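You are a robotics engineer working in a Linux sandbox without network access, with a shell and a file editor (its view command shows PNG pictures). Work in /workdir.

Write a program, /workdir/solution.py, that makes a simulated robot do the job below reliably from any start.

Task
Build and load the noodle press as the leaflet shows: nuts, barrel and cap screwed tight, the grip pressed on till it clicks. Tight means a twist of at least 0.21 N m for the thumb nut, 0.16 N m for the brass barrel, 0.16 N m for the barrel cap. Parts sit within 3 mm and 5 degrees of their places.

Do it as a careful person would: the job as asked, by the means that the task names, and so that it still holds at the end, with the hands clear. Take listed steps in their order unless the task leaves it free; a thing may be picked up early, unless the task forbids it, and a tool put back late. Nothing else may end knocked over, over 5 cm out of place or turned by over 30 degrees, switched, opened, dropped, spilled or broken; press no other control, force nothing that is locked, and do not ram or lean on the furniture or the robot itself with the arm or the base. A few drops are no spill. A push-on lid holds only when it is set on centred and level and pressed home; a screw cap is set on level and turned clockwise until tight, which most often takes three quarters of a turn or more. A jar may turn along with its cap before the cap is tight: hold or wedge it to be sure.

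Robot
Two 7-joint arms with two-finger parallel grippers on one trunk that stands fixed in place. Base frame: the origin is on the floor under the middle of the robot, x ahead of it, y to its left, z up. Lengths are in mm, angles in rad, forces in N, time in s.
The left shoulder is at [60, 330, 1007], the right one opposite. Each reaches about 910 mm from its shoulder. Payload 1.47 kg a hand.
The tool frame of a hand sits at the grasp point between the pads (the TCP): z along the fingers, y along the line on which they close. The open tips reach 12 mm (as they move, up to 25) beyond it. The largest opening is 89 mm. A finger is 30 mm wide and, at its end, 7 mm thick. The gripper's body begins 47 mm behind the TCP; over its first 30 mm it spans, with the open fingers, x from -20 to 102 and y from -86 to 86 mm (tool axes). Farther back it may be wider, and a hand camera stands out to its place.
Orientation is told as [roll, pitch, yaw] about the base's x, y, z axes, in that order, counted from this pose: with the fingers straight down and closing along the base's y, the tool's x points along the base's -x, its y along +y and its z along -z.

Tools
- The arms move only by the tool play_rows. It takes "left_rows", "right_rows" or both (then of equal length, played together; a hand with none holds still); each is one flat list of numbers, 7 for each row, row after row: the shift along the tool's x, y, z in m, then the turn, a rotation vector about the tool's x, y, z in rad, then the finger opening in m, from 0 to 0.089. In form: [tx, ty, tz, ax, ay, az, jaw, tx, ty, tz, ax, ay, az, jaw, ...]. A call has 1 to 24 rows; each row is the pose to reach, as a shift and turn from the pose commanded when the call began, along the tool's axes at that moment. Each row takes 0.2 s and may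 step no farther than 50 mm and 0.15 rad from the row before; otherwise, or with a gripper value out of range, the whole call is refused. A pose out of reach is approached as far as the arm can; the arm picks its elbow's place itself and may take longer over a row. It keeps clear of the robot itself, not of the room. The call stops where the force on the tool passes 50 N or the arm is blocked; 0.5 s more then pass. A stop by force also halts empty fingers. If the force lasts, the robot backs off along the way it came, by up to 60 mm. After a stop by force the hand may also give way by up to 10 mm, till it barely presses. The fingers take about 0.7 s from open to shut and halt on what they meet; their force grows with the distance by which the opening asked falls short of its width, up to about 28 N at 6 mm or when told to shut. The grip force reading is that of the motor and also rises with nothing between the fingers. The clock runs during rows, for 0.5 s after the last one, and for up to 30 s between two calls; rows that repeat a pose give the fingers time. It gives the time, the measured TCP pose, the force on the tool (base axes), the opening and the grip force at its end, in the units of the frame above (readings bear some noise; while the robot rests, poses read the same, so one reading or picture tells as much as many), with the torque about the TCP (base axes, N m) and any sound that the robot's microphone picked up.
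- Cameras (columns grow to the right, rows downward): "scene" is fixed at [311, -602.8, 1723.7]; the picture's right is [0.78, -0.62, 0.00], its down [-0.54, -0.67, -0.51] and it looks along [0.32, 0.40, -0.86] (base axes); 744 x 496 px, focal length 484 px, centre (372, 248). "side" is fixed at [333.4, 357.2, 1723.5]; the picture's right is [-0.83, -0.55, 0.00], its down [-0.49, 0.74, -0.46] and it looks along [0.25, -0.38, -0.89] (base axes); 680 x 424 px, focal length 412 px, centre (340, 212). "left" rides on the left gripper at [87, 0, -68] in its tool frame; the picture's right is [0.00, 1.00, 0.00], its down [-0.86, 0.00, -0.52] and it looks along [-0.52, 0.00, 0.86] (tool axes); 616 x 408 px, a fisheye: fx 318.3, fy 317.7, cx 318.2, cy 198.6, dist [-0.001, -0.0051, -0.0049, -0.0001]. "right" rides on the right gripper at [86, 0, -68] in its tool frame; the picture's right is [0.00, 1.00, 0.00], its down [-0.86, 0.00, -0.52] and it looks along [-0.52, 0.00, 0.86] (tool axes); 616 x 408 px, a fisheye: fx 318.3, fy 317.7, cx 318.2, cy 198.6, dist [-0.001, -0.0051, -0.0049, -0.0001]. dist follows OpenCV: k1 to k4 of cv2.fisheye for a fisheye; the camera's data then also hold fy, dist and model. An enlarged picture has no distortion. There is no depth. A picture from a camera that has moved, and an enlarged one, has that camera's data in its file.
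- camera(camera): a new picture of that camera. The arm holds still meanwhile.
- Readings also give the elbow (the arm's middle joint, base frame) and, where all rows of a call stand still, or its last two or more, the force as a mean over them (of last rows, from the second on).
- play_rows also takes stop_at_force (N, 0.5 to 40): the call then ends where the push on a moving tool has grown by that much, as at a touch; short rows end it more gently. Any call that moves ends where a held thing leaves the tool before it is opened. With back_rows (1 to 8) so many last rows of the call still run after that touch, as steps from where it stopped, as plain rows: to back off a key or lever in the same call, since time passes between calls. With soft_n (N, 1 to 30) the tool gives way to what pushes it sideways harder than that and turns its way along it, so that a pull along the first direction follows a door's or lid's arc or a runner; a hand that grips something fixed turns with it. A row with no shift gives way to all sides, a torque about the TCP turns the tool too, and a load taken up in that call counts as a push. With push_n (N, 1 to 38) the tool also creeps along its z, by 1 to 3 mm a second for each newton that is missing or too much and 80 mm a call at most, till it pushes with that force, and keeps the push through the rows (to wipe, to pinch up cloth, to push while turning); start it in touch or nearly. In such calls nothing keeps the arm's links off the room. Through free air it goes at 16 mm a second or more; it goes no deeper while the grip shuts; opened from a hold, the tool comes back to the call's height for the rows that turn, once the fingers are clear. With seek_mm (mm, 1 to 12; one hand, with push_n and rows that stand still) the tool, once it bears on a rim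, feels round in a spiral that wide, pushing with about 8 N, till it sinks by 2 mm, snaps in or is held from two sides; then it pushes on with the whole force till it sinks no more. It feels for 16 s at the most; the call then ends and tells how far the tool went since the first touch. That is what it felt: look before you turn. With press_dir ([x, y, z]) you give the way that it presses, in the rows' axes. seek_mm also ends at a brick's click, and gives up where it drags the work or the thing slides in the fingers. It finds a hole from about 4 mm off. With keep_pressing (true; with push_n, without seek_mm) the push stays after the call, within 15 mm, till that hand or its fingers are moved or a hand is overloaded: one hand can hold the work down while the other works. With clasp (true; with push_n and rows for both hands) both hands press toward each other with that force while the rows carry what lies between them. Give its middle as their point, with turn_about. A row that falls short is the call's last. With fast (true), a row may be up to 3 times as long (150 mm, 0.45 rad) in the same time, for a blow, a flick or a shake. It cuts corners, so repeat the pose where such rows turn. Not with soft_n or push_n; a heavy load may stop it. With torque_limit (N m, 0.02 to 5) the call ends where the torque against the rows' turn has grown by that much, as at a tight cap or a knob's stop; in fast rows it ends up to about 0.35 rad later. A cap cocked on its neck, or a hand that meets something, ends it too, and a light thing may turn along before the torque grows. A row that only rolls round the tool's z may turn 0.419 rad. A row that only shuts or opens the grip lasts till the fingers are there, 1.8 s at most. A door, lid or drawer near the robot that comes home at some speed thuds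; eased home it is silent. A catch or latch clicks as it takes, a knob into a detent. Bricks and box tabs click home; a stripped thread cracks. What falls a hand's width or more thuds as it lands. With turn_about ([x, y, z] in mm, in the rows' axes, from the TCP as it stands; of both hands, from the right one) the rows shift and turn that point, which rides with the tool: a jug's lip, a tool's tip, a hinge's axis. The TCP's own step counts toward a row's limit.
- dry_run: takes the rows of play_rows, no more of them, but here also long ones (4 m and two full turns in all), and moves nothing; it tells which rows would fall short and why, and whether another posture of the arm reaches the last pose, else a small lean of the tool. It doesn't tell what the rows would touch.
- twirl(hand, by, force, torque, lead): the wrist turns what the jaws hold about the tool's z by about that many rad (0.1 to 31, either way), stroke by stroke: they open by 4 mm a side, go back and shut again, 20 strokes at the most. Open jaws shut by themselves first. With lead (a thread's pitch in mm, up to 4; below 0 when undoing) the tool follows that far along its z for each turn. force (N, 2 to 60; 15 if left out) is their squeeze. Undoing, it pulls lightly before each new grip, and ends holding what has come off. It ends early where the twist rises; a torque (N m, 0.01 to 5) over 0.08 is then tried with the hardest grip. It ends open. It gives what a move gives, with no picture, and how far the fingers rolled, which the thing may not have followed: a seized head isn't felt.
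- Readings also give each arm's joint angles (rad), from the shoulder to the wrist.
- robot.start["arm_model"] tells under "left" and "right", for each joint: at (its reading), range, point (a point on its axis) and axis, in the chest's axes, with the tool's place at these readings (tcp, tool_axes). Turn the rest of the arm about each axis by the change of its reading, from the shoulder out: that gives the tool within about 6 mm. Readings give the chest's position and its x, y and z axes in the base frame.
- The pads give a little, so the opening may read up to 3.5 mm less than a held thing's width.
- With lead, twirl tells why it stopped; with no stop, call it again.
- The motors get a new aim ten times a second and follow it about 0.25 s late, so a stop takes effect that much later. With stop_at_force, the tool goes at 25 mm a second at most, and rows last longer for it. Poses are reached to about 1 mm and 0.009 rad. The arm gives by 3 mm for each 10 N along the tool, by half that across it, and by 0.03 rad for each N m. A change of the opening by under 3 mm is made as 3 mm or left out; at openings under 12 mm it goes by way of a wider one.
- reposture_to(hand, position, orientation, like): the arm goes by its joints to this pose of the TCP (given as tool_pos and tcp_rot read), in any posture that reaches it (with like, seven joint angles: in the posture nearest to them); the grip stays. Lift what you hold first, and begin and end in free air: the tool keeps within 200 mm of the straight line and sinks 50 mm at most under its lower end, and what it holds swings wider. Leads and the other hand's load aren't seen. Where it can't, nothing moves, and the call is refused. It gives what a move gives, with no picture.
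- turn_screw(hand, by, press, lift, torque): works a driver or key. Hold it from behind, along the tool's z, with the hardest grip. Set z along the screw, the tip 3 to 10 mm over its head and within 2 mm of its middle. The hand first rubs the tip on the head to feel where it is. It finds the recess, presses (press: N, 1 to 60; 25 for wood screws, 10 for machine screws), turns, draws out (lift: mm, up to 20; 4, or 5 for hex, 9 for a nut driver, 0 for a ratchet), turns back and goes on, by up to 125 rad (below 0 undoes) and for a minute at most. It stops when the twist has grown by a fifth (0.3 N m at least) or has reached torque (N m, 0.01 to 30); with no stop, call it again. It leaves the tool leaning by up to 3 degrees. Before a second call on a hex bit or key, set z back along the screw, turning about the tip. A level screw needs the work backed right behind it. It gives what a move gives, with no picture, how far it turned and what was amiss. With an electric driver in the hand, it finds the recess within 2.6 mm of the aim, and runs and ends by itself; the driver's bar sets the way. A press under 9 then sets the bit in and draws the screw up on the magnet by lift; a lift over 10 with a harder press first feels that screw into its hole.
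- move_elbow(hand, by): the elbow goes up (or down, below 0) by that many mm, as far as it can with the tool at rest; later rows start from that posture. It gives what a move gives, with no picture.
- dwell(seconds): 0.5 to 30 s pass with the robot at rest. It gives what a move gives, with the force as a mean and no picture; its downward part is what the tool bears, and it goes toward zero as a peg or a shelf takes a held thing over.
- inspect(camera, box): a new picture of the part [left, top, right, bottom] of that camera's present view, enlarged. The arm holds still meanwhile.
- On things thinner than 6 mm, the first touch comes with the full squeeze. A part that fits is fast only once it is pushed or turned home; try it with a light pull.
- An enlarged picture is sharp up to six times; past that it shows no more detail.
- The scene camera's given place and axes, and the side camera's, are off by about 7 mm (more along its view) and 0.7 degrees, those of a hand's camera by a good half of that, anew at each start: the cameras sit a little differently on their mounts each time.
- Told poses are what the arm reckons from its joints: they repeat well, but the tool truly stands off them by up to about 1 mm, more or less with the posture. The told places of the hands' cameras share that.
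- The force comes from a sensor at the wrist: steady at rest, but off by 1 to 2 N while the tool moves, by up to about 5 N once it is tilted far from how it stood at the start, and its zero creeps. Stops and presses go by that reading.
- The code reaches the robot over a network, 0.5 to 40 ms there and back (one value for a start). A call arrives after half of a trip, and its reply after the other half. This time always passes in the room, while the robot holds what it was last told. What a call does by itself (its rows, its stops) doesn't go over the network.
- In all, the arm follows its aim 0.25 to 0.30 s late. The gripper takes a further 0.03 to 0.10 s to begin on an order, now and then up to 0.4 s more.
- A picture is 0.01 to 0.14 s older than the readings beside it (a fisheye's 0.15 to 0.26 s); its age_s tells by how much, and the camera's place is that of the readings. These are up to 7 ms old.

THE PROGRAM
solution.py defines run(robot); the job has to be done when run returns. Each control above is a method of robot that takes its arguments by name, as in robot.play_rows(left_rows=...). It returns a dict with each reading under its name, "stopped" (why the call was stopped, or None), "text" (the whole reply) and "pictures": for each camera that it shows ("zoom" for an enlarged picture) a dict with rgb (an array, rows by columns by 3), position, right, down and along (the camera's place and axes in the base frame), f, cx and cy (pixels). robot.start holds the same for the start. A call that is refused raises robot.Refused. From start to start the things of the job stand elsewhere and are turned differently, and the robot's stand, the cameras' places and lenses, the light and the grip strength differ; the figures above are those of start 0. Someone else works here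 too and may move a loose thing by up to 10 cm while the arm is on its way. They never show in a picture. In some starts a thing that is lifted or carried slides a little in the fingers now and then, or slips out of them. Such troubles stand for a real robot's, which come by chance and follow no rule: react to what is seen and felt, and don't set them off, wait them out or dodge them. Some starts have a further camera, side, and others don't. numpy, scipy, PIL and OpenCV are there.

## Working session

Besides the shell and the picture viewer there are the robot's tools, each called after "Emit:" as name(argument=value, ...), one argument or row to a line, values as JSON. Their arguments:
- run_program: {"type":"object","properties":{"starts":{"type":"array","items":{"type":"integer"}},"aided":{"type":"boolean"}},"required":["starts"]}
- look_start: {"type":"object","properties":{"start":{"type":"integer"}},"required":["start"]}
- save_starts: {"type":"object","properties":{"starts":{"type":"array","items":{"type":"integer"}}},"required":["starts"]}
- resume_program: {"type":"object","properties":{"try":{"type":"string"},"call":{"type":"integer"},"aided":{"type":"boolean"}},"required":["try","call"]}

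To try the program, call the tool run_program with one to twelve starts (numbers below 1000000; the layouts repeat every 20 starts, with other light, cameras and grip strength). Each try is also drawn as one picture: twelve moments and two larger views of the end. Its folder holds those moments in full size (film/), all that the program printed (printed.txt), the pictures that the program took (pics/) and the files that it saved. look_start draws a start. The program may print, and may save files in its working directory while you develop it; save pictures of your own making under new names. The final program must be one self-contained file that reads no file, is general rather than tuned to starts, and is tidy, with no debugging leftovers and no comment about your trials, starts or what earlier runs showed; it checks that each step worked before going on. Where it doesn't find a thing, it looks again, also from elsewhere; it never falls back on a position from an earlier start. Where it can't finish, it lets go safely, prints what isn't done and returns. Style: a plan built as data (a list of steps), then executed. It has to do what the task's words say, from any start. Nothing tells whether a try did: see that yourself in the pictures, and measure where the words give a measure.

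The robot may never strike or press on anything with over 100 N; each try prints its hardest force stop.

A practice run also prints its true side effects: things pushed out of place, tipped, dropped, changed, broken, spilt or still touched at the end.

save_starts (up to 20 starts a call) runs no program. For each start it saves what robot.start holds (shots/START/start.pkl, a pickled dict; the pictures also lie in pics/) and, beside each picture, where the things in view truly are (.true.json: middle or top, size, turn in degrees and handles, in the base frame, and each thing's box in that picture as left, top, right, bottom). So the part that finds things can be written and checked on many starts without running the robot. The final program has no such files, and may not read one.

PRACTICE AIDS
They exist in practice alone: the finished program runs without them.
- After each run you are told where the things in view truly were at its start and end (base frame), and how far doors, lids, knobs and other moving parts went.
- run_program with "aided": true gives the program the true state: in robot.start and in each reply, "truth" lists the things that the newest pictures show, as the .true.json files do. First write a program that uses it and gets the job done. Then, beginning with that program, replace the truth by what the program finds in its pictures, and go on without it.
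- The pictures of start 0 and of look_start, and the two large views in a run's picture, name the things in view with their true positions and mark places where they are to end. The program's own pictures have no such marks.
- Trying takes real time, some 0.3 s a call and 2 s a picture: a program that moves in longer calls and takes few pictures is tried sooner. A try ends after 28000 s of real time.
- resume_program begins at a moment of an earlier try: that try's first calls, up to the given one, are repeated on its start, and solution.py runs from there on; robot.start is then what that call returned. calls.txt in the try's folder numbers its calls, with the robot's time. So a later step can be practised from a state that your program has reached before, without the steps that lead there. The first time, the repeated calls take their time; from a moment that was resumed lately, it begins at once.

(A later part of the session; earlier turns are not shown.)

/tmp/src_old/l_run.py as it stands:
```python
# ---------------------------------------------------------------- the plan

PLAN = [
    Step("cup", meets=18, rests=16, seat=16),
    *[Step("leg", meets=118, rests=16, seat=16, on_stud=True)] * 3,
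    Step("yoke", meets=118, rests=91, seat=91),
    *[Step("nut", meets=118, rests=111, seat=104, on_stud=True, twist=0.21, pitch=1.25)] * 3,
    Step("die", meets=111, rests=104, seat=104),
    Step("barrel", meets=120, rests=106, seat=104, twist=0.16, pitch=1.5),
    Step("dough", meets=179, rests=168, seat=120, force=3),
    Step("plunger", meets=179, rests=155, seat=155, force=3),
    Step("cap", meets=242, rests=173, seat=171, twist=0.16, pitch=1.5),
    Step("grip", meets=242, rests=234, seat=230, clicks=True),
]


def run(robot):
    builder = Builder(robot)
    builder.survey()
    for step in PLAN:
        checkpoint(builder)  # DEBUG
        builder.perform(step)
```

```bash
cd /workdir; cat src/i_move.py src/j_hand.py
```

```text
# ---------------------------------------------------------------- moving about and looking

# Swing and tilt in degrees; then how far above its lowest view, short of the thing and beside it the hand stands.
CALIBRATION_VIEWS = ((140, 0, 100, 0, 0), (140, 0, 0, 0, 0), (70, 0, 0, 10, 0), (0, 25, 20, 60, 90), (0, 25, 0, 40, -70),
                     (-70, 0, 0, 10, 0), (-140, 0, 0, 0, 0))


class Observer:
    """Moves the arms through free air and keeps the scene up to date."""

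    def __init__(self, robot):
        self.link = Link(robot)
        self.arms = [Arm(self.link, side) for side in ("right", "left")]
        self.cameras = [camera for camera in ("scene", "side") if camera in robot.start["pictures"]]
        self.scene = Scene(Table(Picture(robot.start["pictures"]["scene"])))

    def way(self, arm, goal, gap):
        """The lowest way to a pose, swinging round the shoulder, that keeps well above everything."""
        scene, points = self.scene, cloud(self.scene.without(arm.held))
        tree = cKDTree(points)

        def space(pose):
            loads = [thing.points for thing in arm.carried(pose)]
            return min([scene.clearance(arm, pose, gap, points)]
                       + [min(tree.query(load)[0].min(), scene.table.leaflet_distance(load).min()) for load in loads])

        def hang(pose):
            return pose.p[2] - min(part[..., 2].min() for part in [hand_corners(pose, gap), cloud(arm.carried(pose))] if len(part))

        start, end = arm.polar(arm.pose, True), arm.polar(goal)
        needs = min(1.0, space(arm.pose) - 3), 20.0, min(1.0, space(goal) - 3)
        lowest = scene.table.z + 105 + max(hang(arm.pose), hang(goal)) if span(goal.p - arm.pose.p) > 70 else 0
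        if span(goal.p - arm.pose.p) < 10 and max(abs(end - start)[3:]) < 0.05:
            needs = [min(needs)] * 3
        for height in max(start[2], end[2], lowest) + np.arange(0, 260, 25):
            stops = [start, np.r_[start[:2], height, start[3:]], np.r_[end[:2], height, end[3:]], end]
            counts = [int(np.max(abs(b - a) / (0.04, 25, 25, 0.25, 0.15))) + 2 for a, b in zip(stops, stops[1:])]
            legs = [[arm.from_polar(polar) for polar in np.linspace(*leg)[1:]] for leg in zip(stops, stops[1:], counts)]
            if all(space(pose) > need for leg, need in zip(legs, needs) for pose in leg):
                return [*legs[0], *legs[1], *legs[2][:-1], goal]
        raise Trouble(f"there is no free way for the {arm.side} arm")

    def travel(self, arm, goal, jaw=None):
        for other in self.arms:
            if other is not arm:
                self.park(other)
        if not arm.held and span(goal.p - arm.pose.p) > 100 and arm.contorted():
            self.park(arm)
        arm.go(*self.way(arm, goal, max(arm.gap, jaw or 0)), jaw=jaw)
        note("  travel", arm.side, goal.p.round(), "joints", arm.reading("joint angles"), "off", (arm.pose.p - goal.p).round(1))  # DEBUG

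    def park(self, arm):
        """Swings an arm aside and gives it back its plain posture, with the elbow on top."""
        if not arm.parked:
            azimuth = bearing(self.scene.table.inward) + np.sign(arm.shoulder[1]) * rad(55)
            pose = arm.from_polar([azimuth, 380, 1100, 0, 0])
            arm.go(*self.way(arm, pose, arm.gap))
            if abs(arm.reading("joint angles")[2]) > 0.3:
                self.link.call("reposture_to", hand=arm.side, position=pose.p.tolist(),
                               orientation=Rotation.from_matrix(pose.R @ FINGERS_DOWN).as_euler("xyz").tolist(),
                               like=[float(-arm.roll_sign * azimuth), -0.33, 0, 1.99, 0, 1.48, 0])
            arm.parked = True

    def survey(self):
        """Looks for all that is not known yet: with the fixed cameras, then with the arms aside, then by hand."""
        scene, table = self.scene, self.scene.table
        top = table.place(*np.meshgrid(np.arange(10, 480, 30), np.arange(*table.ends, 30))).reshape(-1, 3)

        def pictures():
            yield from (self.link.mosaic(camera, np.vstack([top, top + 80 * UP])) for camera in self.cameras)
            for arm in self.arms:
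                self.park(arm)
            yield from (self.link.mosaic(camera, np.vstack([top, top + 80 * UP])) for camera in self.cameras)
            for arm, side in itertools.product(self.arms, (-40, -20, 0, 20, 40)):
                pose = arm.from_polar([bearing(table.inward) + rad(side), 620, table.z + 330, 0, rad(25)])
                if table.margin(pose.p) > -60:
                    self.travel(arm, pose, OPEN)
                    yield arm.look()

        views = pictures()
        while any(scene.missing(kind) for kind in PARTS) and (picture := next(views, None)):
            scene.add_missing(picture)
            keep("survey", picture, scene.things)  # DEBUG

    def calibrate(self, arm):
        """Finds how a hand camera truly sits, from views all round the base or, if that is too far, another thing."""
        scene = self.scene
        thing = min([scene.base, *(thing for thing in scene.loose if thing.kind in ("yoke", "cup", "cap", "dough", "nut"))],
                    key=lambda thing: max(span(thing.middle - arm.shoulder) - 690, 0) - RADIUS[thing.kind])
        first, pictures = thing.middle, []
        motions = [SLIDE_X, SLIDE_Y, SLIDE_Z] + ([TURN_Z] if turnable(thing) else [])

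        def fit(picture, reach):
            seen = sweep(picture, match(picture, [thing], reach, others=scene.without(thing)), motions[:3], [3, 3, 10])
            return snap(picture, seen, motions, scene.without(thing))[0][0]

        height = max(cloud(scene.group(thing))[:, 2].max() + 70, scene.table.z + 135)
        for swing, tilt, rise, short, aside in CALIBRATION_VIEWS:
            radius = span(thing.middle - arm.shoulder) - short
            view = [arm.azimuth(thing.middle) + aside / radius, radius, height + rise, rad(swing), rad(tilt)]
            self.travel(arm, arm.from_polar(view), OPEN)
            if not pictures:
                seen = match(arm.look(), [thing], 40)[0]
                if seen.score > SURE[thing.kind] and not any(other.mount_error for other in self.arms):
                    for other in scene.things:
                        other.pose = other.pose.shifted(seen.middle - first)
                self.glance(arm, thing)
            pictures.append(arm.look(thing.points, 15))
        error, sightings = Pose(np.zeros(3)), [fit(picture, 18) for picture in pictures]
        for _ in range(2):
            change, seen, miss = mount_error(pictures, sightings)
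            error = change @ error
            for picture in pictures:
                picture.remount(change)
            sightings = [snap(picture, [seen], motions, scene.without(thing))[0][0] for picture in pictures]
        note("calibrated", arm.side, "on", thing.kind, error.p, np.degrees(turn_vector(error.R)), "miss", round(miss, 2), "z", round(seen.pose.p[2], 1), truly(seen), *[(s.pose.p - seen.pose.p).round(1) for s in sightings])  # DEBUG
        [keep(f"cal{n}", p, [s]) for n, (p, s) in enumerate(zip(pictures, sightings))]  # DEBUG
        if miss > 0.6:
            raise Trouble(f"the views of the {arm.side} camera do not agree")
        arm.mount_error = error
        scene.move(thing, seen.pose.raised(thing.pose.p[2] - seen.pose.p[2]))

    def glance(self, arm, thing):
        """Makes sure with the hand camera that a thing and its neighbours are still where they were."""
        scene = self.scene
        picture = arm.look()
        gone = scene.update(picture, thing.middle, arm.carried())
        keep("glance", picture, scene.things)  # DEBUG
        if thing in gone:
            raise Lost(thing)

    def measure(self, arm, thing, reach=6.0):
        """Takes a close look at a loose thing, or at a part of the press; gives how far it stood off."""
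        scene, before = self.scene, thing.points
        picture, others = arm.look(thing.points, reach + 6), scene.near(thing) + arm.carried()
        seen = match(picture, [thing], reach, 0.08, others)[0]
        note("  measure", thing.kind, (seen.middle - thing.middle)[:2].round(1), round(seen.score, 2), truly(seen))  # DEBUG
        keep("measure", picture, [seen], others)  # DEBUG
        if seen.score < 0.7 * SURE[thing.kind]:
            return np.inf
        scene.move(thing, seen.pose)
        return span(thing.points - before).max()


# ---------------------------------------------------------------- handling the parts

SIDE_GIVE = 0.15


class Handler(Observer):
    """Picks things up, carries them and sets them down."""

    @staticmethod
    def approach(arm, thing, pose):
        """Comes down from just above with the open fingers on either side of a thing."""
        if arm.follow([pose.raised(arm.pose.p[2] - pose.p[2] - 4), pose], 25, stop_at_force=5)["stopped"]:
            raise Trouble(f"the fingers met something on their way to the {thing.kind}")

    @staticmethod
    def shut(arm, thing):
        arm.rest(1, HOLDS[thing.kind].jaw)
        if not -6.5 < arm.gap - HOLDS[thing.kind].width < 2:
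            raise Trouble(f"the fingers did not shut on the {thing.kind}")

    def pick(self, thing, plan):
        """Takes a loose thing in the way that the plan gives for where it lies; gives that transfer."""
        for _ in range(5):
            transfer = plan()
            if not transfer:
                raise Trouble(f"the {thing.kind} cannot be taken where it lies")
            arm, before = transfer.arm, thing.pose
            note("pick", thing.kind, arm.side, "cost", round(transfer.cost), "swing, tilt", np.degrees(arm.polar(transfer.pick)[3:]).round())  # DEBUG
            if not arm.mount_error:
                self.calibrate(arm)
                continue
            self.travel(arm, self.above(arm, transfer.pick, HOVER), OPEN)
            self.glance(arm, thing)
            self.measure(arm, thing)
            transfer = plan()
            if not transfer or transfer.arm is not arm or span(thing.pose.p - before.p) > 25:
                continue
            heading, tilt, gap = heading_of(transfer.pick.R), tilt_of(transfer.pick.R), open_gap(thing.kind)
            rise = thing.points[:, 2].max() + 8 - hand_corners(transfer.pick, gap)[0, :, 2].min()
            self.travel(arm, transfer.pick.raised(rise), gap)
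            if self.measure(arm, thing, 4) > 3:
                continue
            pose = grasp_pose(thing, min(headings(thing, arm), key=lambda h: abs(wrap(h - heading))), tilt)
            self.approach(arm, thing, pose)
            self.shut(arm, thing)
            note("  grasp", thing.kind, "gap", arm.gap, "grip", arm.reading("gripper_force"), "force", arm.force, "off", pose.inner(arm.pose.p))  # DEBUG
            self.scene.loose.remove(thing)
            arm.held, arm.hold = thing, arm.pose.inverse() @ thing.pose
            arm.hold = arm.hold.shifted((0, -arm.hold.outer(UP * HOLDS[thing.kind].low)[1], 0))
            arm.go(arm.pose.raised(25), speed=50)
            arm.go(self.above(arm, arm.pose, 35))
            self.check_hold(arm)
            return transfer
        raise Trouble(f"the {thing.kind} does not stay in its place")

    @staticmethod
    def above(arm, pose, height):
        return arm.from_polar(arm.polar(pose.raised(height)))

    @staticmethod
    def grips(arm):
        """Whether the fingers still stand as wide as the held thing."""
        return arm.gap > HOLDS[arm.held.kind].width - 7.5

    def check_hold(self, arm):
        """Makes sure that the thing is still held, and follows it if it has slid between the fingers."""
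        thing = arm.carried()[0]
        picture = arm.look(thing.points, 12)
        ahead, across = level(heading_of(arm.pose.R)), arm.pose.R[:, 1]
        motions = [np.r_[ahead, 0, 0, 0], SLIDE_Z, np.r_[0, 0, 0, across], np.r_[across, 0, 0, 0], TURN_Z]
        (near,), near_found = snap(picture, [thing], motions, doubts=[2, 2, 0.05, 1, 0.05])
        (seen,), found = snap(picture, sweep(picture, [thing], motions[:3], [8, 8, 0.15], steps=6), motions, doubts=[2, 2, 0.05, 1, 0.05])
        note("  hold", thing.kind, "gap", arm.gap, *[f"{np.array([ahead, across, UP]) @ (t.middle - thing.middle)} {np.degrees(across @ turn_vector(t.pose.R @ thing.pose.R.T)):.1f} q {q:.2f}" for t, q in ((near, near_found), (seen, found))], "col", round(colour_share(picture, thing)[0], 2), truly(thing))  # DEBUG
        keep("hold", picture, [thing])  # DEBUG
        if not self.grips(arm) or HOLDS[thing.kind].jaw and colour_share(picture, seen)[0] < 0.4:
            arm.held = None
            raise Trouble(f"the {thing.kind} slipped out of the fingers")

    def tool_for(self, arm, goal):
        """The tool's pose that brings the held thing to a goal."""
        return goal @ arm.hold.inverse()

    @staticmethod
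    def lower(arm, pose, force):
        """Lets the held thing down to a pose, giving way sideways, till it bears; gives how far above that it ends."""
        free, stalls, above = arm.force, 0, arm.pose.p[2] - pose.p[2]
        while stalls < 2 and above > 1.5:
            height, speed = (max(above - 30, 4), 25) if above > 8 else (-8, 8)
            stopped = arm.follow([pose.raised(height)], speed, stop_at_force=force)["stopped"]
            before, above, push = above, arm.pose.p[2] - pose.p[2], arm.force - free
            stalls += above > before - 0.8
            note("  lower: above", round(above, 1), "aside", (arm.pose.p - pose.p)[:2], "push", push, bool(stopped))  # DEBUG
            if span(push) > 1.5:
                pose = pose.shifted(flat(arm.pose.p - pose.p) + SIDE_GIVE * flat(push))
        return above

    def release(self, arm, rise):
        """Lets go and draws the hand straight up."""
        arm.rest(3, arm.gap + 11)
        arm.held = None
        arm.go(arm.pose.raised(min(rise, 30)), self.above(arm, arm.pose, rise), speed=100)

    def put_down(self, arm, goal):
        """Sets the held thing on the table."""
        scene, thing = self.scene, arm.held
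        self.travel(arm, self.above(arm, self.tool_for(arm, goal), 95))
        scene.update(arm.look(), goal.p, arm.carried())
        if cKDTree(flat(cloud(scene.things))).query(flat(thing.at(goal).points))[0].min() < 8:
            raise Trouble(f"the place for the {thing.kind} is no longer free")
        arm.go(self.tool_for(arm, goal).raised(30), speed=100)
        self.check_hold(arm)
        if self.lower(arm, self.tool_for(arm, goal), 3) > 12:
            raise Trouble(f"the {thing.kind} did not come down on the table")
        thing.pose = goal
        scene.loose.append(thing)
        self.release(arm, HEIGHT[thing.kind] + 30)

    def relocate(self, thing, plan):
        """Brings a thing to another place or attitude on the table."""
        transfer = self.pick(thing, plan)
        self.put_down(transfer.arm, transfer.goal)

    def put_aside(self, arm):
        """Sets the held thing down on a free place, the way up it was found."""
        scene, thing, points = self.scene, arm.held, cloud(self.scene.things)
        goals = [resting(thing.kind, place, rad(yaw), not upright(thing)).pose
                 for place in free_places(scene, thing, [arm]) for yaw in range(0, 360, 20)]
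        costs = [pose_cost(scene, arm, self.tool_for(arm, goal), open_gap(thing.kind), points, 60) for goal in goals]
        if min(costs, default=np.inf) == np.inf:
            raise Trouble(f"there is no place to put the {thing.kind} down")
        self.put_down(arm, goals[np.argmin(costs)])

    def withdraw(self, arm):
        """Draws a hand straight up until it is over everything, with what it still holds."""
        if arm.held and not self.grips(arm):
            arm.held = None
        if not arm.held and arm.jaw < arm.gap + 1:
            arm.rest(3, arm.gap + 11)
        lowest = min(part[..., 2].min(initial=np.inf) for part in (hand_corners(arm.pose, arm.gap), cloud(arm.carried())))
        points = cloud(self.scene.things)
        rise = points[span(points - arm.pose.p) < 130, 2].max(initial=self.scene.table.z + 50) + 25 - lowest
        if rise > 0:
            arm.follow([self.above(arm, arm.pose, height) for height in np.linspace(0, rise, 6)[1:]], 50, still=2)

    def recover(self, trouble):
        """Frees the hands after a trouble and finds what has gone astray."""
        for arm in self.arms:
            if not arm.parked:
                self.withdraw(arm)
        if isinstance(trouble, Lost):
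            self.scene.forget(trouble.thing)
        for arm in self.arms:
            if arm.held:
                self.put_aside(arm)
        self.survey()
```

```bash
cd /workdir; cat src/k_build.py src/l_run.py dev/dbg.py dev/build.sh
```

```text
# ---------------------------------------------------------------- building the press

TRIES = 5


@dataclass(frozen=True)
class Step:
    """One part of the leaflet. Heights are those of the part's underside over the table."""
    kind: str
    host: str               # the part of the press that takes it
    meets: float            # where it first meets the press
    rests: float            # where it is let go, or begins to be screwed or pressed
    seat: float             # where it ends
    on_stud: bool = False
    twist: float = 0.0      # the least twist at which it is tight
    pitch: float = 0.0
    clicks: bool = False
    force: float = 5.0      # with which it is set down


class Builder(Handler):
    """Carries out the steps."""

    def seats(self, step):
        """The free places of a step's part, as poses counted from the base."""
        base = self.scene.base
        taken = [base.pose.inner(part.pose.p) for part in self.scene.press if part.kind == step.kind]
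        places = [place for place in (STUDS if step.on_stud else [np.zeros(3)]) if all(span(place - t) > 20 for t in taken)]
        return [Pose(place + UP * step.seat) for place in places]

    def headroom(self, step):
        """How far over its resting height a part has to be to pass over the press."""
        return max(cloud(self.scene.press)[:, 2].max() + 15 - self.scene.base.pose.p[2] - step.rests, 25)

    def press_transfer(self, step, thing):
        goals = [goal for seat in self.seats(step)
                 for goal in turned_goals(thing, self.scene.base.pose @ seat.raised(step.rests - step.seat))]
        tilts = [tilt for tilt in TILTS if tilt <= HOLDS[thing.kind].tilt]
        return best_transfer(self.scene, self.arms, thing, goals, tilts, self.headroom(step))

    def make_room(self, plan):
        """Moves those parts aside that the growing press would shut in."""
        scene = self.scene
        built, waiting = [*scene.press], [*scene.loose]
        for step in dict.fromkeys(plan):
            for thing in [thing for thing in waiting if thing.kind == step.kind]:
                waiting.remove(thing)
                later = pick_cost(scene, self.arms, thing, built + waiting)
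                if later > 45 and pick_cost(scene, self.arms, thing, scene.without(thing)) < later - 12:
                    self.relocate(thing, partial(staging_transfer, scene, self.arms, thing))
            built += [Thing(step.kind, scene.base.pose @ seat) for seat in self.seats(step)]

    def fetch(self, step):
        """Gets a step's part into a hand, by way of other places if need be; gives the arm and the part's seat."""
        scene = self.scene
        parts = [thing for thing in scene.loose if thing.kind == step.kind]
        if not parts:
            raise Trouble(f"the {step.kind} is nowhere to be seen")
        thing = min(parts, key=lambda thing: span(thing.middle))
        if not upright(thing):
            self.relocate(thing, self.make_feasible(thing, partial(standing_transfer, scene, self.arms, thing)))
        transfer = self.pick(thing, self.make_feasible(thing, partial(self.press_transfer, step, thing)))
        chosen = scene.base.pose.inverse() @ transfer.goal
        seat = min(self.seats(step), key=lambda seat: span(seat.p - chosen.p))
        return transfer.arm, min(turned_goals(thing, seat), key=lambda goal: np.linalg.norm(goal.R - chosen.R))

    def make_feasible(self, thing, plan):
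        """Moves a thing, or what hems it in, to a better place until the plan finds a way; gives the plan."""
        scene = self.scene
        neighbours = sorted((other for other in scene.near(thing) if other in scene.loose and other.kind in HOLDS),
                            key=lambda other: span(other.middle - thing.middle))
        for other in [thing, *neighbours[:1], thing, *neighbours[1:2], thing]:
            staging = partial(staging_transfer, scene, self.arms, other, plan if other is thing else None)
            if not plan() and staging():
                self.relocate(other, staging)
        return plan

    def sight(self, arm, step, seat):
        """Looks at the press, and closely at the piece of it that takes a part; gives the seat in the base frame."""
        scene = self.scene
        self.glance(arm, scene.base)
        picture = arm.look(cloud(scene.press), 6)
        seen = match(picture, scene.press, 4, 0.04, arm.carried())
        note("  press", (seen[0].middle - scene.base.middle)[:2], round(seen[0].score, 2), round(np.degrees(bearing(seen[0].pose.R[:, 0])) - 90, 1), truly(seen[0]))  # DEBUG
        keep("press", picture, seen, arm.carried())  # DEBUG
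        scene.move(scene.base, seen[0].pose)
        goal = scene.base.pose @ seat
        host = next(part for part in scene.press if part.kind == step.host)
        others = [part for part in scene.press if part is not host]
        if step.on_stud or step.host == "plunger":
            host = Thing("tip", goal.raised(step.meets - step.seat - STUD_HEIGHT))
        if host is not scene.base:
            top = host.points[host.points[:, 2] > host.points[:, 2].max() - 30]
            picture = arm.look(top[span(top - goal.p) < 35], 10)
            seen = match(picture, [host], 3, 0.01, others + arm.carried())[0]
            note("  host", host.kind, (seen.middle - host.middle)[:2], round(seen.score, 2))  # DEBUG
            keep("host", picture, [seen], others + arm.carried())  # DEBUG
            if seen.score > 0.3:
                goal = goal.shifted(seen.pose.p - host.pose.p)
        return goal

    def insert(self, arm, step, seat):
        """Brings the held part down on its seat until it rests there; gives the pose in which it does."""
        scene, rise = self.scene, self.headroom(step)
        for attempt in range(3):
            pose = self.tool_for(arm, scene.base.pose @ seat.raised(step.rests - step.seat))
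            back = (min(RADIUS[step.kind], 30) + 12) * min(0.6 + 2 * np.sin(tilt_of(pose.R)), 1.5)
            self.travel(arm, self.above(arm, pose.shifted(-back * level(heading_of(pose.R))), rise + 10))
            goal = self.sight(arm, step, seat).raised(step.rests - step.seat)
            self.check_hold(arm)
            pose = self.tool_for(arm, goal)
            arm.go(pose.raised(rise), speed=100)
            arm.go_exactly(pose.raised(step.meets - step.rests + 3))
            short = self.lower(arm, pose, step.force)
            note("  rests at", scene.base.pose.inner(arm.carried()[0].pose.p), "short", round(short, 1))  # DEBUG
            if short > 2.5 and attempt and not HOLDS[step.kind].jaw:
                arm.play([arm.pose] * 2, push_n=8, seek_mm=5, press_dir=(-arm.pose.R[2]).tolist())
                short = self.lower(arm, pose.shifted(flat(arm.pose.p - pose.p)), step.force)
                note("  sought; rests at", scene.base.pose.inner(arm.carried()[0].pose.p), "short", round(short, 1))  # DEBUG
            if short <= 2.5:
                return goal
            arm.look(); note("  stuck", truly(arm.carried()[0]))  # DEBUG
            arm.go(arm.pose.raised(rise - short), speed=50)
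        raise Trouble(f"the {step.kind} does not go into its place")

    def stroke_range(self, thing):
        """The arm, the tilt and the first and last heading with which a part can be turned farthest at one go."""
        options, points = [], cloud(self.scene.without(thing))
        for arm, tilt in itertools.product(self.arms, rad(np.array([0, 10, 20, 30]))):
            turns = headings(thing, arm)[::-1]
            costs = [pose_cost(self.scene, arm, grasp_pose(thing, heading, tilt), open_gap(thing.kind), points, 40)
                     for heading in turns]
            options += [(turns[run][0] - turns[run][-1] - 2 * tilt, arm, tilt, turns[run][0], turns[run][-1])
                        for run in ndimage.find_objects(ndimage.label(np.isfinite(costs))[0])]
        if not options:
            raise Trouble(f"the {thing.kind} cannot be turned where it is")
        return max(options, key=lambda option: option[0])[1:]

    def screw(self, step, thing):
        """Turns a part down its thread, stroke by stroke, and tightens it."""
        arm, tilt, first, last = self.stroke_range(thing)
        note("screw", thing.kind, arm.side, np.degrees([tilt, first - last]))  # DEBUG
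        gap, seat = HOLDS[thing.kind].width + 12, self.scene.base.pose.p[2] + step.seat
        if not arm.mount_error:
            self.calibrate(arm)
        self.travel(arm, grasp_pose(thing, first, tilt).raised(40), gap + 16)
        self.glance(arm, self.scene.base)
        self.measure(arm, thing, 3)
        self.approach(arm, thing, grasp_pose(thing, first, tilt))
        turned, twists = 0.0, []
        while turned < 1.3 * (step.rests - step.seat + 1) / step.pitch * 2 * np.pi + 8:
            pivot, free = thing.pose.p, arm.force
            zero = arm.twist(pivot)
            self.shut(arm, thing)
            start, angle, push = arm.pose, 0.0, arm.force - free

            def along(angle):
                return start.turned(-UP * angle, pivot).raised(-step.pitch * angle / (2 * np.pi))

            while angle < first - last - 0.08:
                if len(twists) == 0 or len(twists) > 5 and max(twists[-5:]) < 0.1:
                    fast = along(first - last).p[2] - start.p[2] + pivot[2] > seat + 1.5
                    angles = np.linspace(angle, first - last, int((first - last - angle) / (0.28 if fast else 0.13)) + 2)
                    reply = arm.play([along(a) for a in angles[1:]], torque_limit=0.12, fast=bool(fast))
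                    twists = [0.0] if reply["stopped"] else []
                else:
                    arm.play([along(angle + 0.04)])
                    twists.append(arm.twist(pivot) - zero)
                angle = (heading_of(start.R) - heading_of(arm.pose.R) + 0.5) % (2 * np.pi) - 0.5
                if sum(twist > (1.7 if len(twists) < 40 else 1.3) * step.twist for twist in twists[-3:]) > 1:
                    note("  tight after", round(turned + angle, 1), np.array(twists))  # DEBUG
                    thing.pose = thing.pose.raised(seat - pivot[2])
                    self.release(arm, 40)
                    return self.confirm(arm, thing)
            turned += angle
            thing.kind == "nut" or arm.look()  # DEBUG
            note("  stroke", round(turned, 1), "gap", arm.gap, "push", push, arm.force - free, "twist", round(arm.twist(pivot) - zero, 2), np.array(twists), "" if thing.kind == "nut" else truly(thing))  # DEBUG
            sunk = min(step.pitch * angle / (2 * np.pi), pivot[2] - seat)
            thing.pose = thing.pose.shifted(0.4 * SIDE_GIVE * flat(push + arm.force - free)).raised(-sunk)
            arm.rest(1, gap)
            arm.go(*[grasp_pose(thing, heading, tilt) for heading in np.linspace(last, first, 20)], fast=True)
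        raise Trouble(f"the {thing.kind} does not get tight")

    def click(self, arm):
        """Gives the held part brief pushes, each firmer than the last, till it is heard to click.

        The dough bears these pushes through the plunger; a lasting one would dent it.
        """
        start = arm.pose
        for depth in (14, 17, 20, 24, 28):
            reply = arm.play([start.raised(-depth)] * 2 + [start] * 3)
            note("  push", depth, reply.get("heard"), arm.force, arm.gap)  # DEBUG
            if any(sound in str(reply.get("heard")) for sound in ("snap", "click")):
                return
        raise Trouble("the grip does not click")

    def confirm(self, arm, thing):
        """Looks whether a part sits in its place on the press."""
        others = self.scene.without(thing)
        picture = arm.look(thing.points, 10)
        seen = match(picture, [thing], 4, 0.05, others)[0]
        note("  confirm", thing.kind, (seen.middle - thing.middle)[:2], round(seen.score, 2), np.round(colour_share(picture, seen, others), 2), truly(thing))  # DEBUG
        keep("confirm", picture, [seen], others)  # DEBUG

    def place(self, step):
        arm, seat = self.fetch(step)
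        thing, rise = arm.held, self.headroom(step)
        pose = self.insert(arm, step, seat)
        if step.clicks:
            self.click(arm)
        thing.pose = pose if step.twist else pose.raised(step.seat - step.rests)
        self.scene.press.append(thing)
        self.release(arm, rise)
        self.confirm(arm, thing)

    def persist(self, action):
        """Tries an action again, from a clean state, for as long as it runs into trouble."""
        trouble = None
        for _ in range(TRIES):
            try:
                if trouble:
                    self.recover(trouble)
                return action()
            except Trouble as new:
                trouble = new
                note("TROUBLE", trouble); print("trouble:", trouble)  # DEBUG
        raise trouble

    def retire(self):
        """Lets go safely and takes the hands away."""
        for arm in sorted(self.arms, key=lambda arm: arm.parked):
            try:
                if not arm.parked:
                    self.withdraw(arm)
                if arm.held:
                    self.put_aside(arm)
                self.park(arm)
            except Trouble as trouble:
                print(f"The {arm.side} hand is not clear, because {trouble}.")

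    def perform(self, step):
        count = len(self.scene.press)
        self.persist(lambda: len(self.scene.press) > count or self.place(step))
        if step.twist:
            self.persist(partial(self.screw, step, self.scene.press[-1]))


# ---------------------------------------------------------------- the plan

PLAN = [
    Step("cup", "base", meets=18, rests=16, seat=16),
    *[Step("leg", "base", meets=118, rests=16, seat=16, on_stud=True)] * 3,
    Step("yoke", "base", meets=118, rests=91, seat=91),
    *[Step("nut", "base", meets=118, rests=111, seat=104, on_stud=True, twist=0.21, pitch=1.25)] * 3,
    Step("die", "yoke", meets=111, rests=104, seat=104),
    Step("barrel", "yoke", meets=120, rests=109, seat=104, twist=0.16, pitch=2.0),
    Step("dough", "barrel", meets=179, rests=167, seat=120, force=3),
    Step("plunger", "barrel", meets=179, rests=155, seat=155, force=3),
    Step("cap", "plunger", meets=242, rests=175, seat=170, twist=0.16, pitch=2.0, force=3),
    Step("grip", "plunger", meets=242, rests=231, seat=230, clicks=True, force=3),
]


def run(robot):
    builder, done = Builder(robot), 0
    try:
        builder.survey()
        builder.persist(partial(builder.make_room, PLAN))
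        for step in PLAN:
            checkpoint(builder)  # DEBUG
            builder.perform(step)
            done += 1
    except Trouble as trouble:
        print(f"Stopped because {trouble}. Not done: {', '.join(step.kind for step in PLAN[done:])}.")
    builder.retire()
import pickle,time,sys
np.set_printoptions(precision=2,suppress=True,linewidth=200,legacy='1.25')
class DBG: calls=0; extra=0; t=0; truth={}; file=None; pics=0; quiet=False
def note(*a):
    if DBG.quiet: return
    DBG.file=DBG.file or open('log.txt','w')
    print(f'[{DBG.calls} {DBG.t:.0f}s]',*a,file=DBG.file,flush=True)
def trace_call(link,name,args,reply):
    DBG.calls+=1; DBG.t=link.readings.get('time_s',0)
    if reply.get('pictures'): DBG.pics+=1
    if reply.get('truth'): DBG.truth=reply['truth']
    extra=[l for l in reply['text'].split('\n') if l.strip() and not l.startswith(('left','right','time_s','chest','truth'))]
    extra=[l for l in extra if 'changed by as much as was asked' not in l]
    if name not in('camera','inspect') and (extra or name!='play_rows'): note('   >',name,' | '.join(extra)[:400])
NAMES={'base':'press base','cup':'catching cup','yoke':'press yoke','leg':'press leg','die':'noodle die','dough':'dough roll','plunger':'press plunger','nut':'thumb nut','barrel':'brass barrel','cap':'barrel cap','grip':'plunger grip','rack':'peg board'}
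def truly(thing):
    L=[t for t in DBG.truth if t['name']==NAMES[thing.kind]]
    if not L: return ''
    t=min(L,key=lambda t:np.linalg.norm(t['centre']-thing.middle)); c=np.array(t['centre'])
    if thing.kind=='yoke': c=c-18*level(rad(t['yaw']+90))
    return f"(belief-truth {(thing.middle-c).round(1)} z{t['foot_top_z']} yaw {t['yaw']} tilt {t['tilt']})"
def pack(pic):
    d=dict(pic.data); d['rgb']=cv2.imencode('.png',pic.rgb)[1]
    return dict(data=d,pose=(pic.pose.p,pic.pose.R),tool=pic.tool and (pic.tool.p,pic.tool.R),gap=pic.gap)
def keep(tag,pic,things,others=()):
    if DBG.quiet: return
    f=lambda L:[(t.kind,t.pose.p,t.pose.R,t.score) for t in L]
    pickle.dump((pack(pic),f(things),f(others),DBG.truth),open(f'k{DBG.calls:04d}_{tag}.pkl','wb'))
def checkpoint(B):
    S=B.scene; P=lambda p:p and (p.p,p.R)
    pickle.dump((S.table.__dict__|{'leaflet':P(S.table.leaflet)},[[(t.kind,t.pose.p,t.pose.R) for t in L] for L in(S.press,S.loose)],[P(a.mount_error) for a in B.arms],DBG.calls),open(f'state{len(S.press)-1:02d}_{DBG.calls}.pkl','wb'))
    note('==== step',len(S.press)-1)
def restore(robot,blob):
    for c in ('left','right','scene'):
        if c not in robot.start.setdefault('pictures',{}): robot.start['pictures'][c]=robot.camera(camera=c)['pictures'][c]; DBG.extra+=1
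    T,(press,loose),errs,DBG.calls=pickle.loads(blob); B=Builder(robot); S=B.scene; DBG.calls+=DBG.extra
    S.table.__dict__.update(T|{'leaflet':T['leaflet'] and Pose(*T['leaflet'])})
    S.press,S.loose=[[Thing(k,Pose(p,R)) for k,p,R in L] for L in(press,loose)]
    for a,e in zip(B.arms,errs): a.mount_error=e and Pose(*e)
    return B
#!/bin/bash
# usage: build.sh [extra files] -> solution.py with debugging; build.sh final -> clean solution.py
cd /workdir; cat src/*.py dev/dbg.py > dev/sol.py
if [ "$1" = final ]; then cat src/*.py | grep -v '# DEBUG$' > solution.py; else cat dev/sol.py "$@" > solution.py; fi
```

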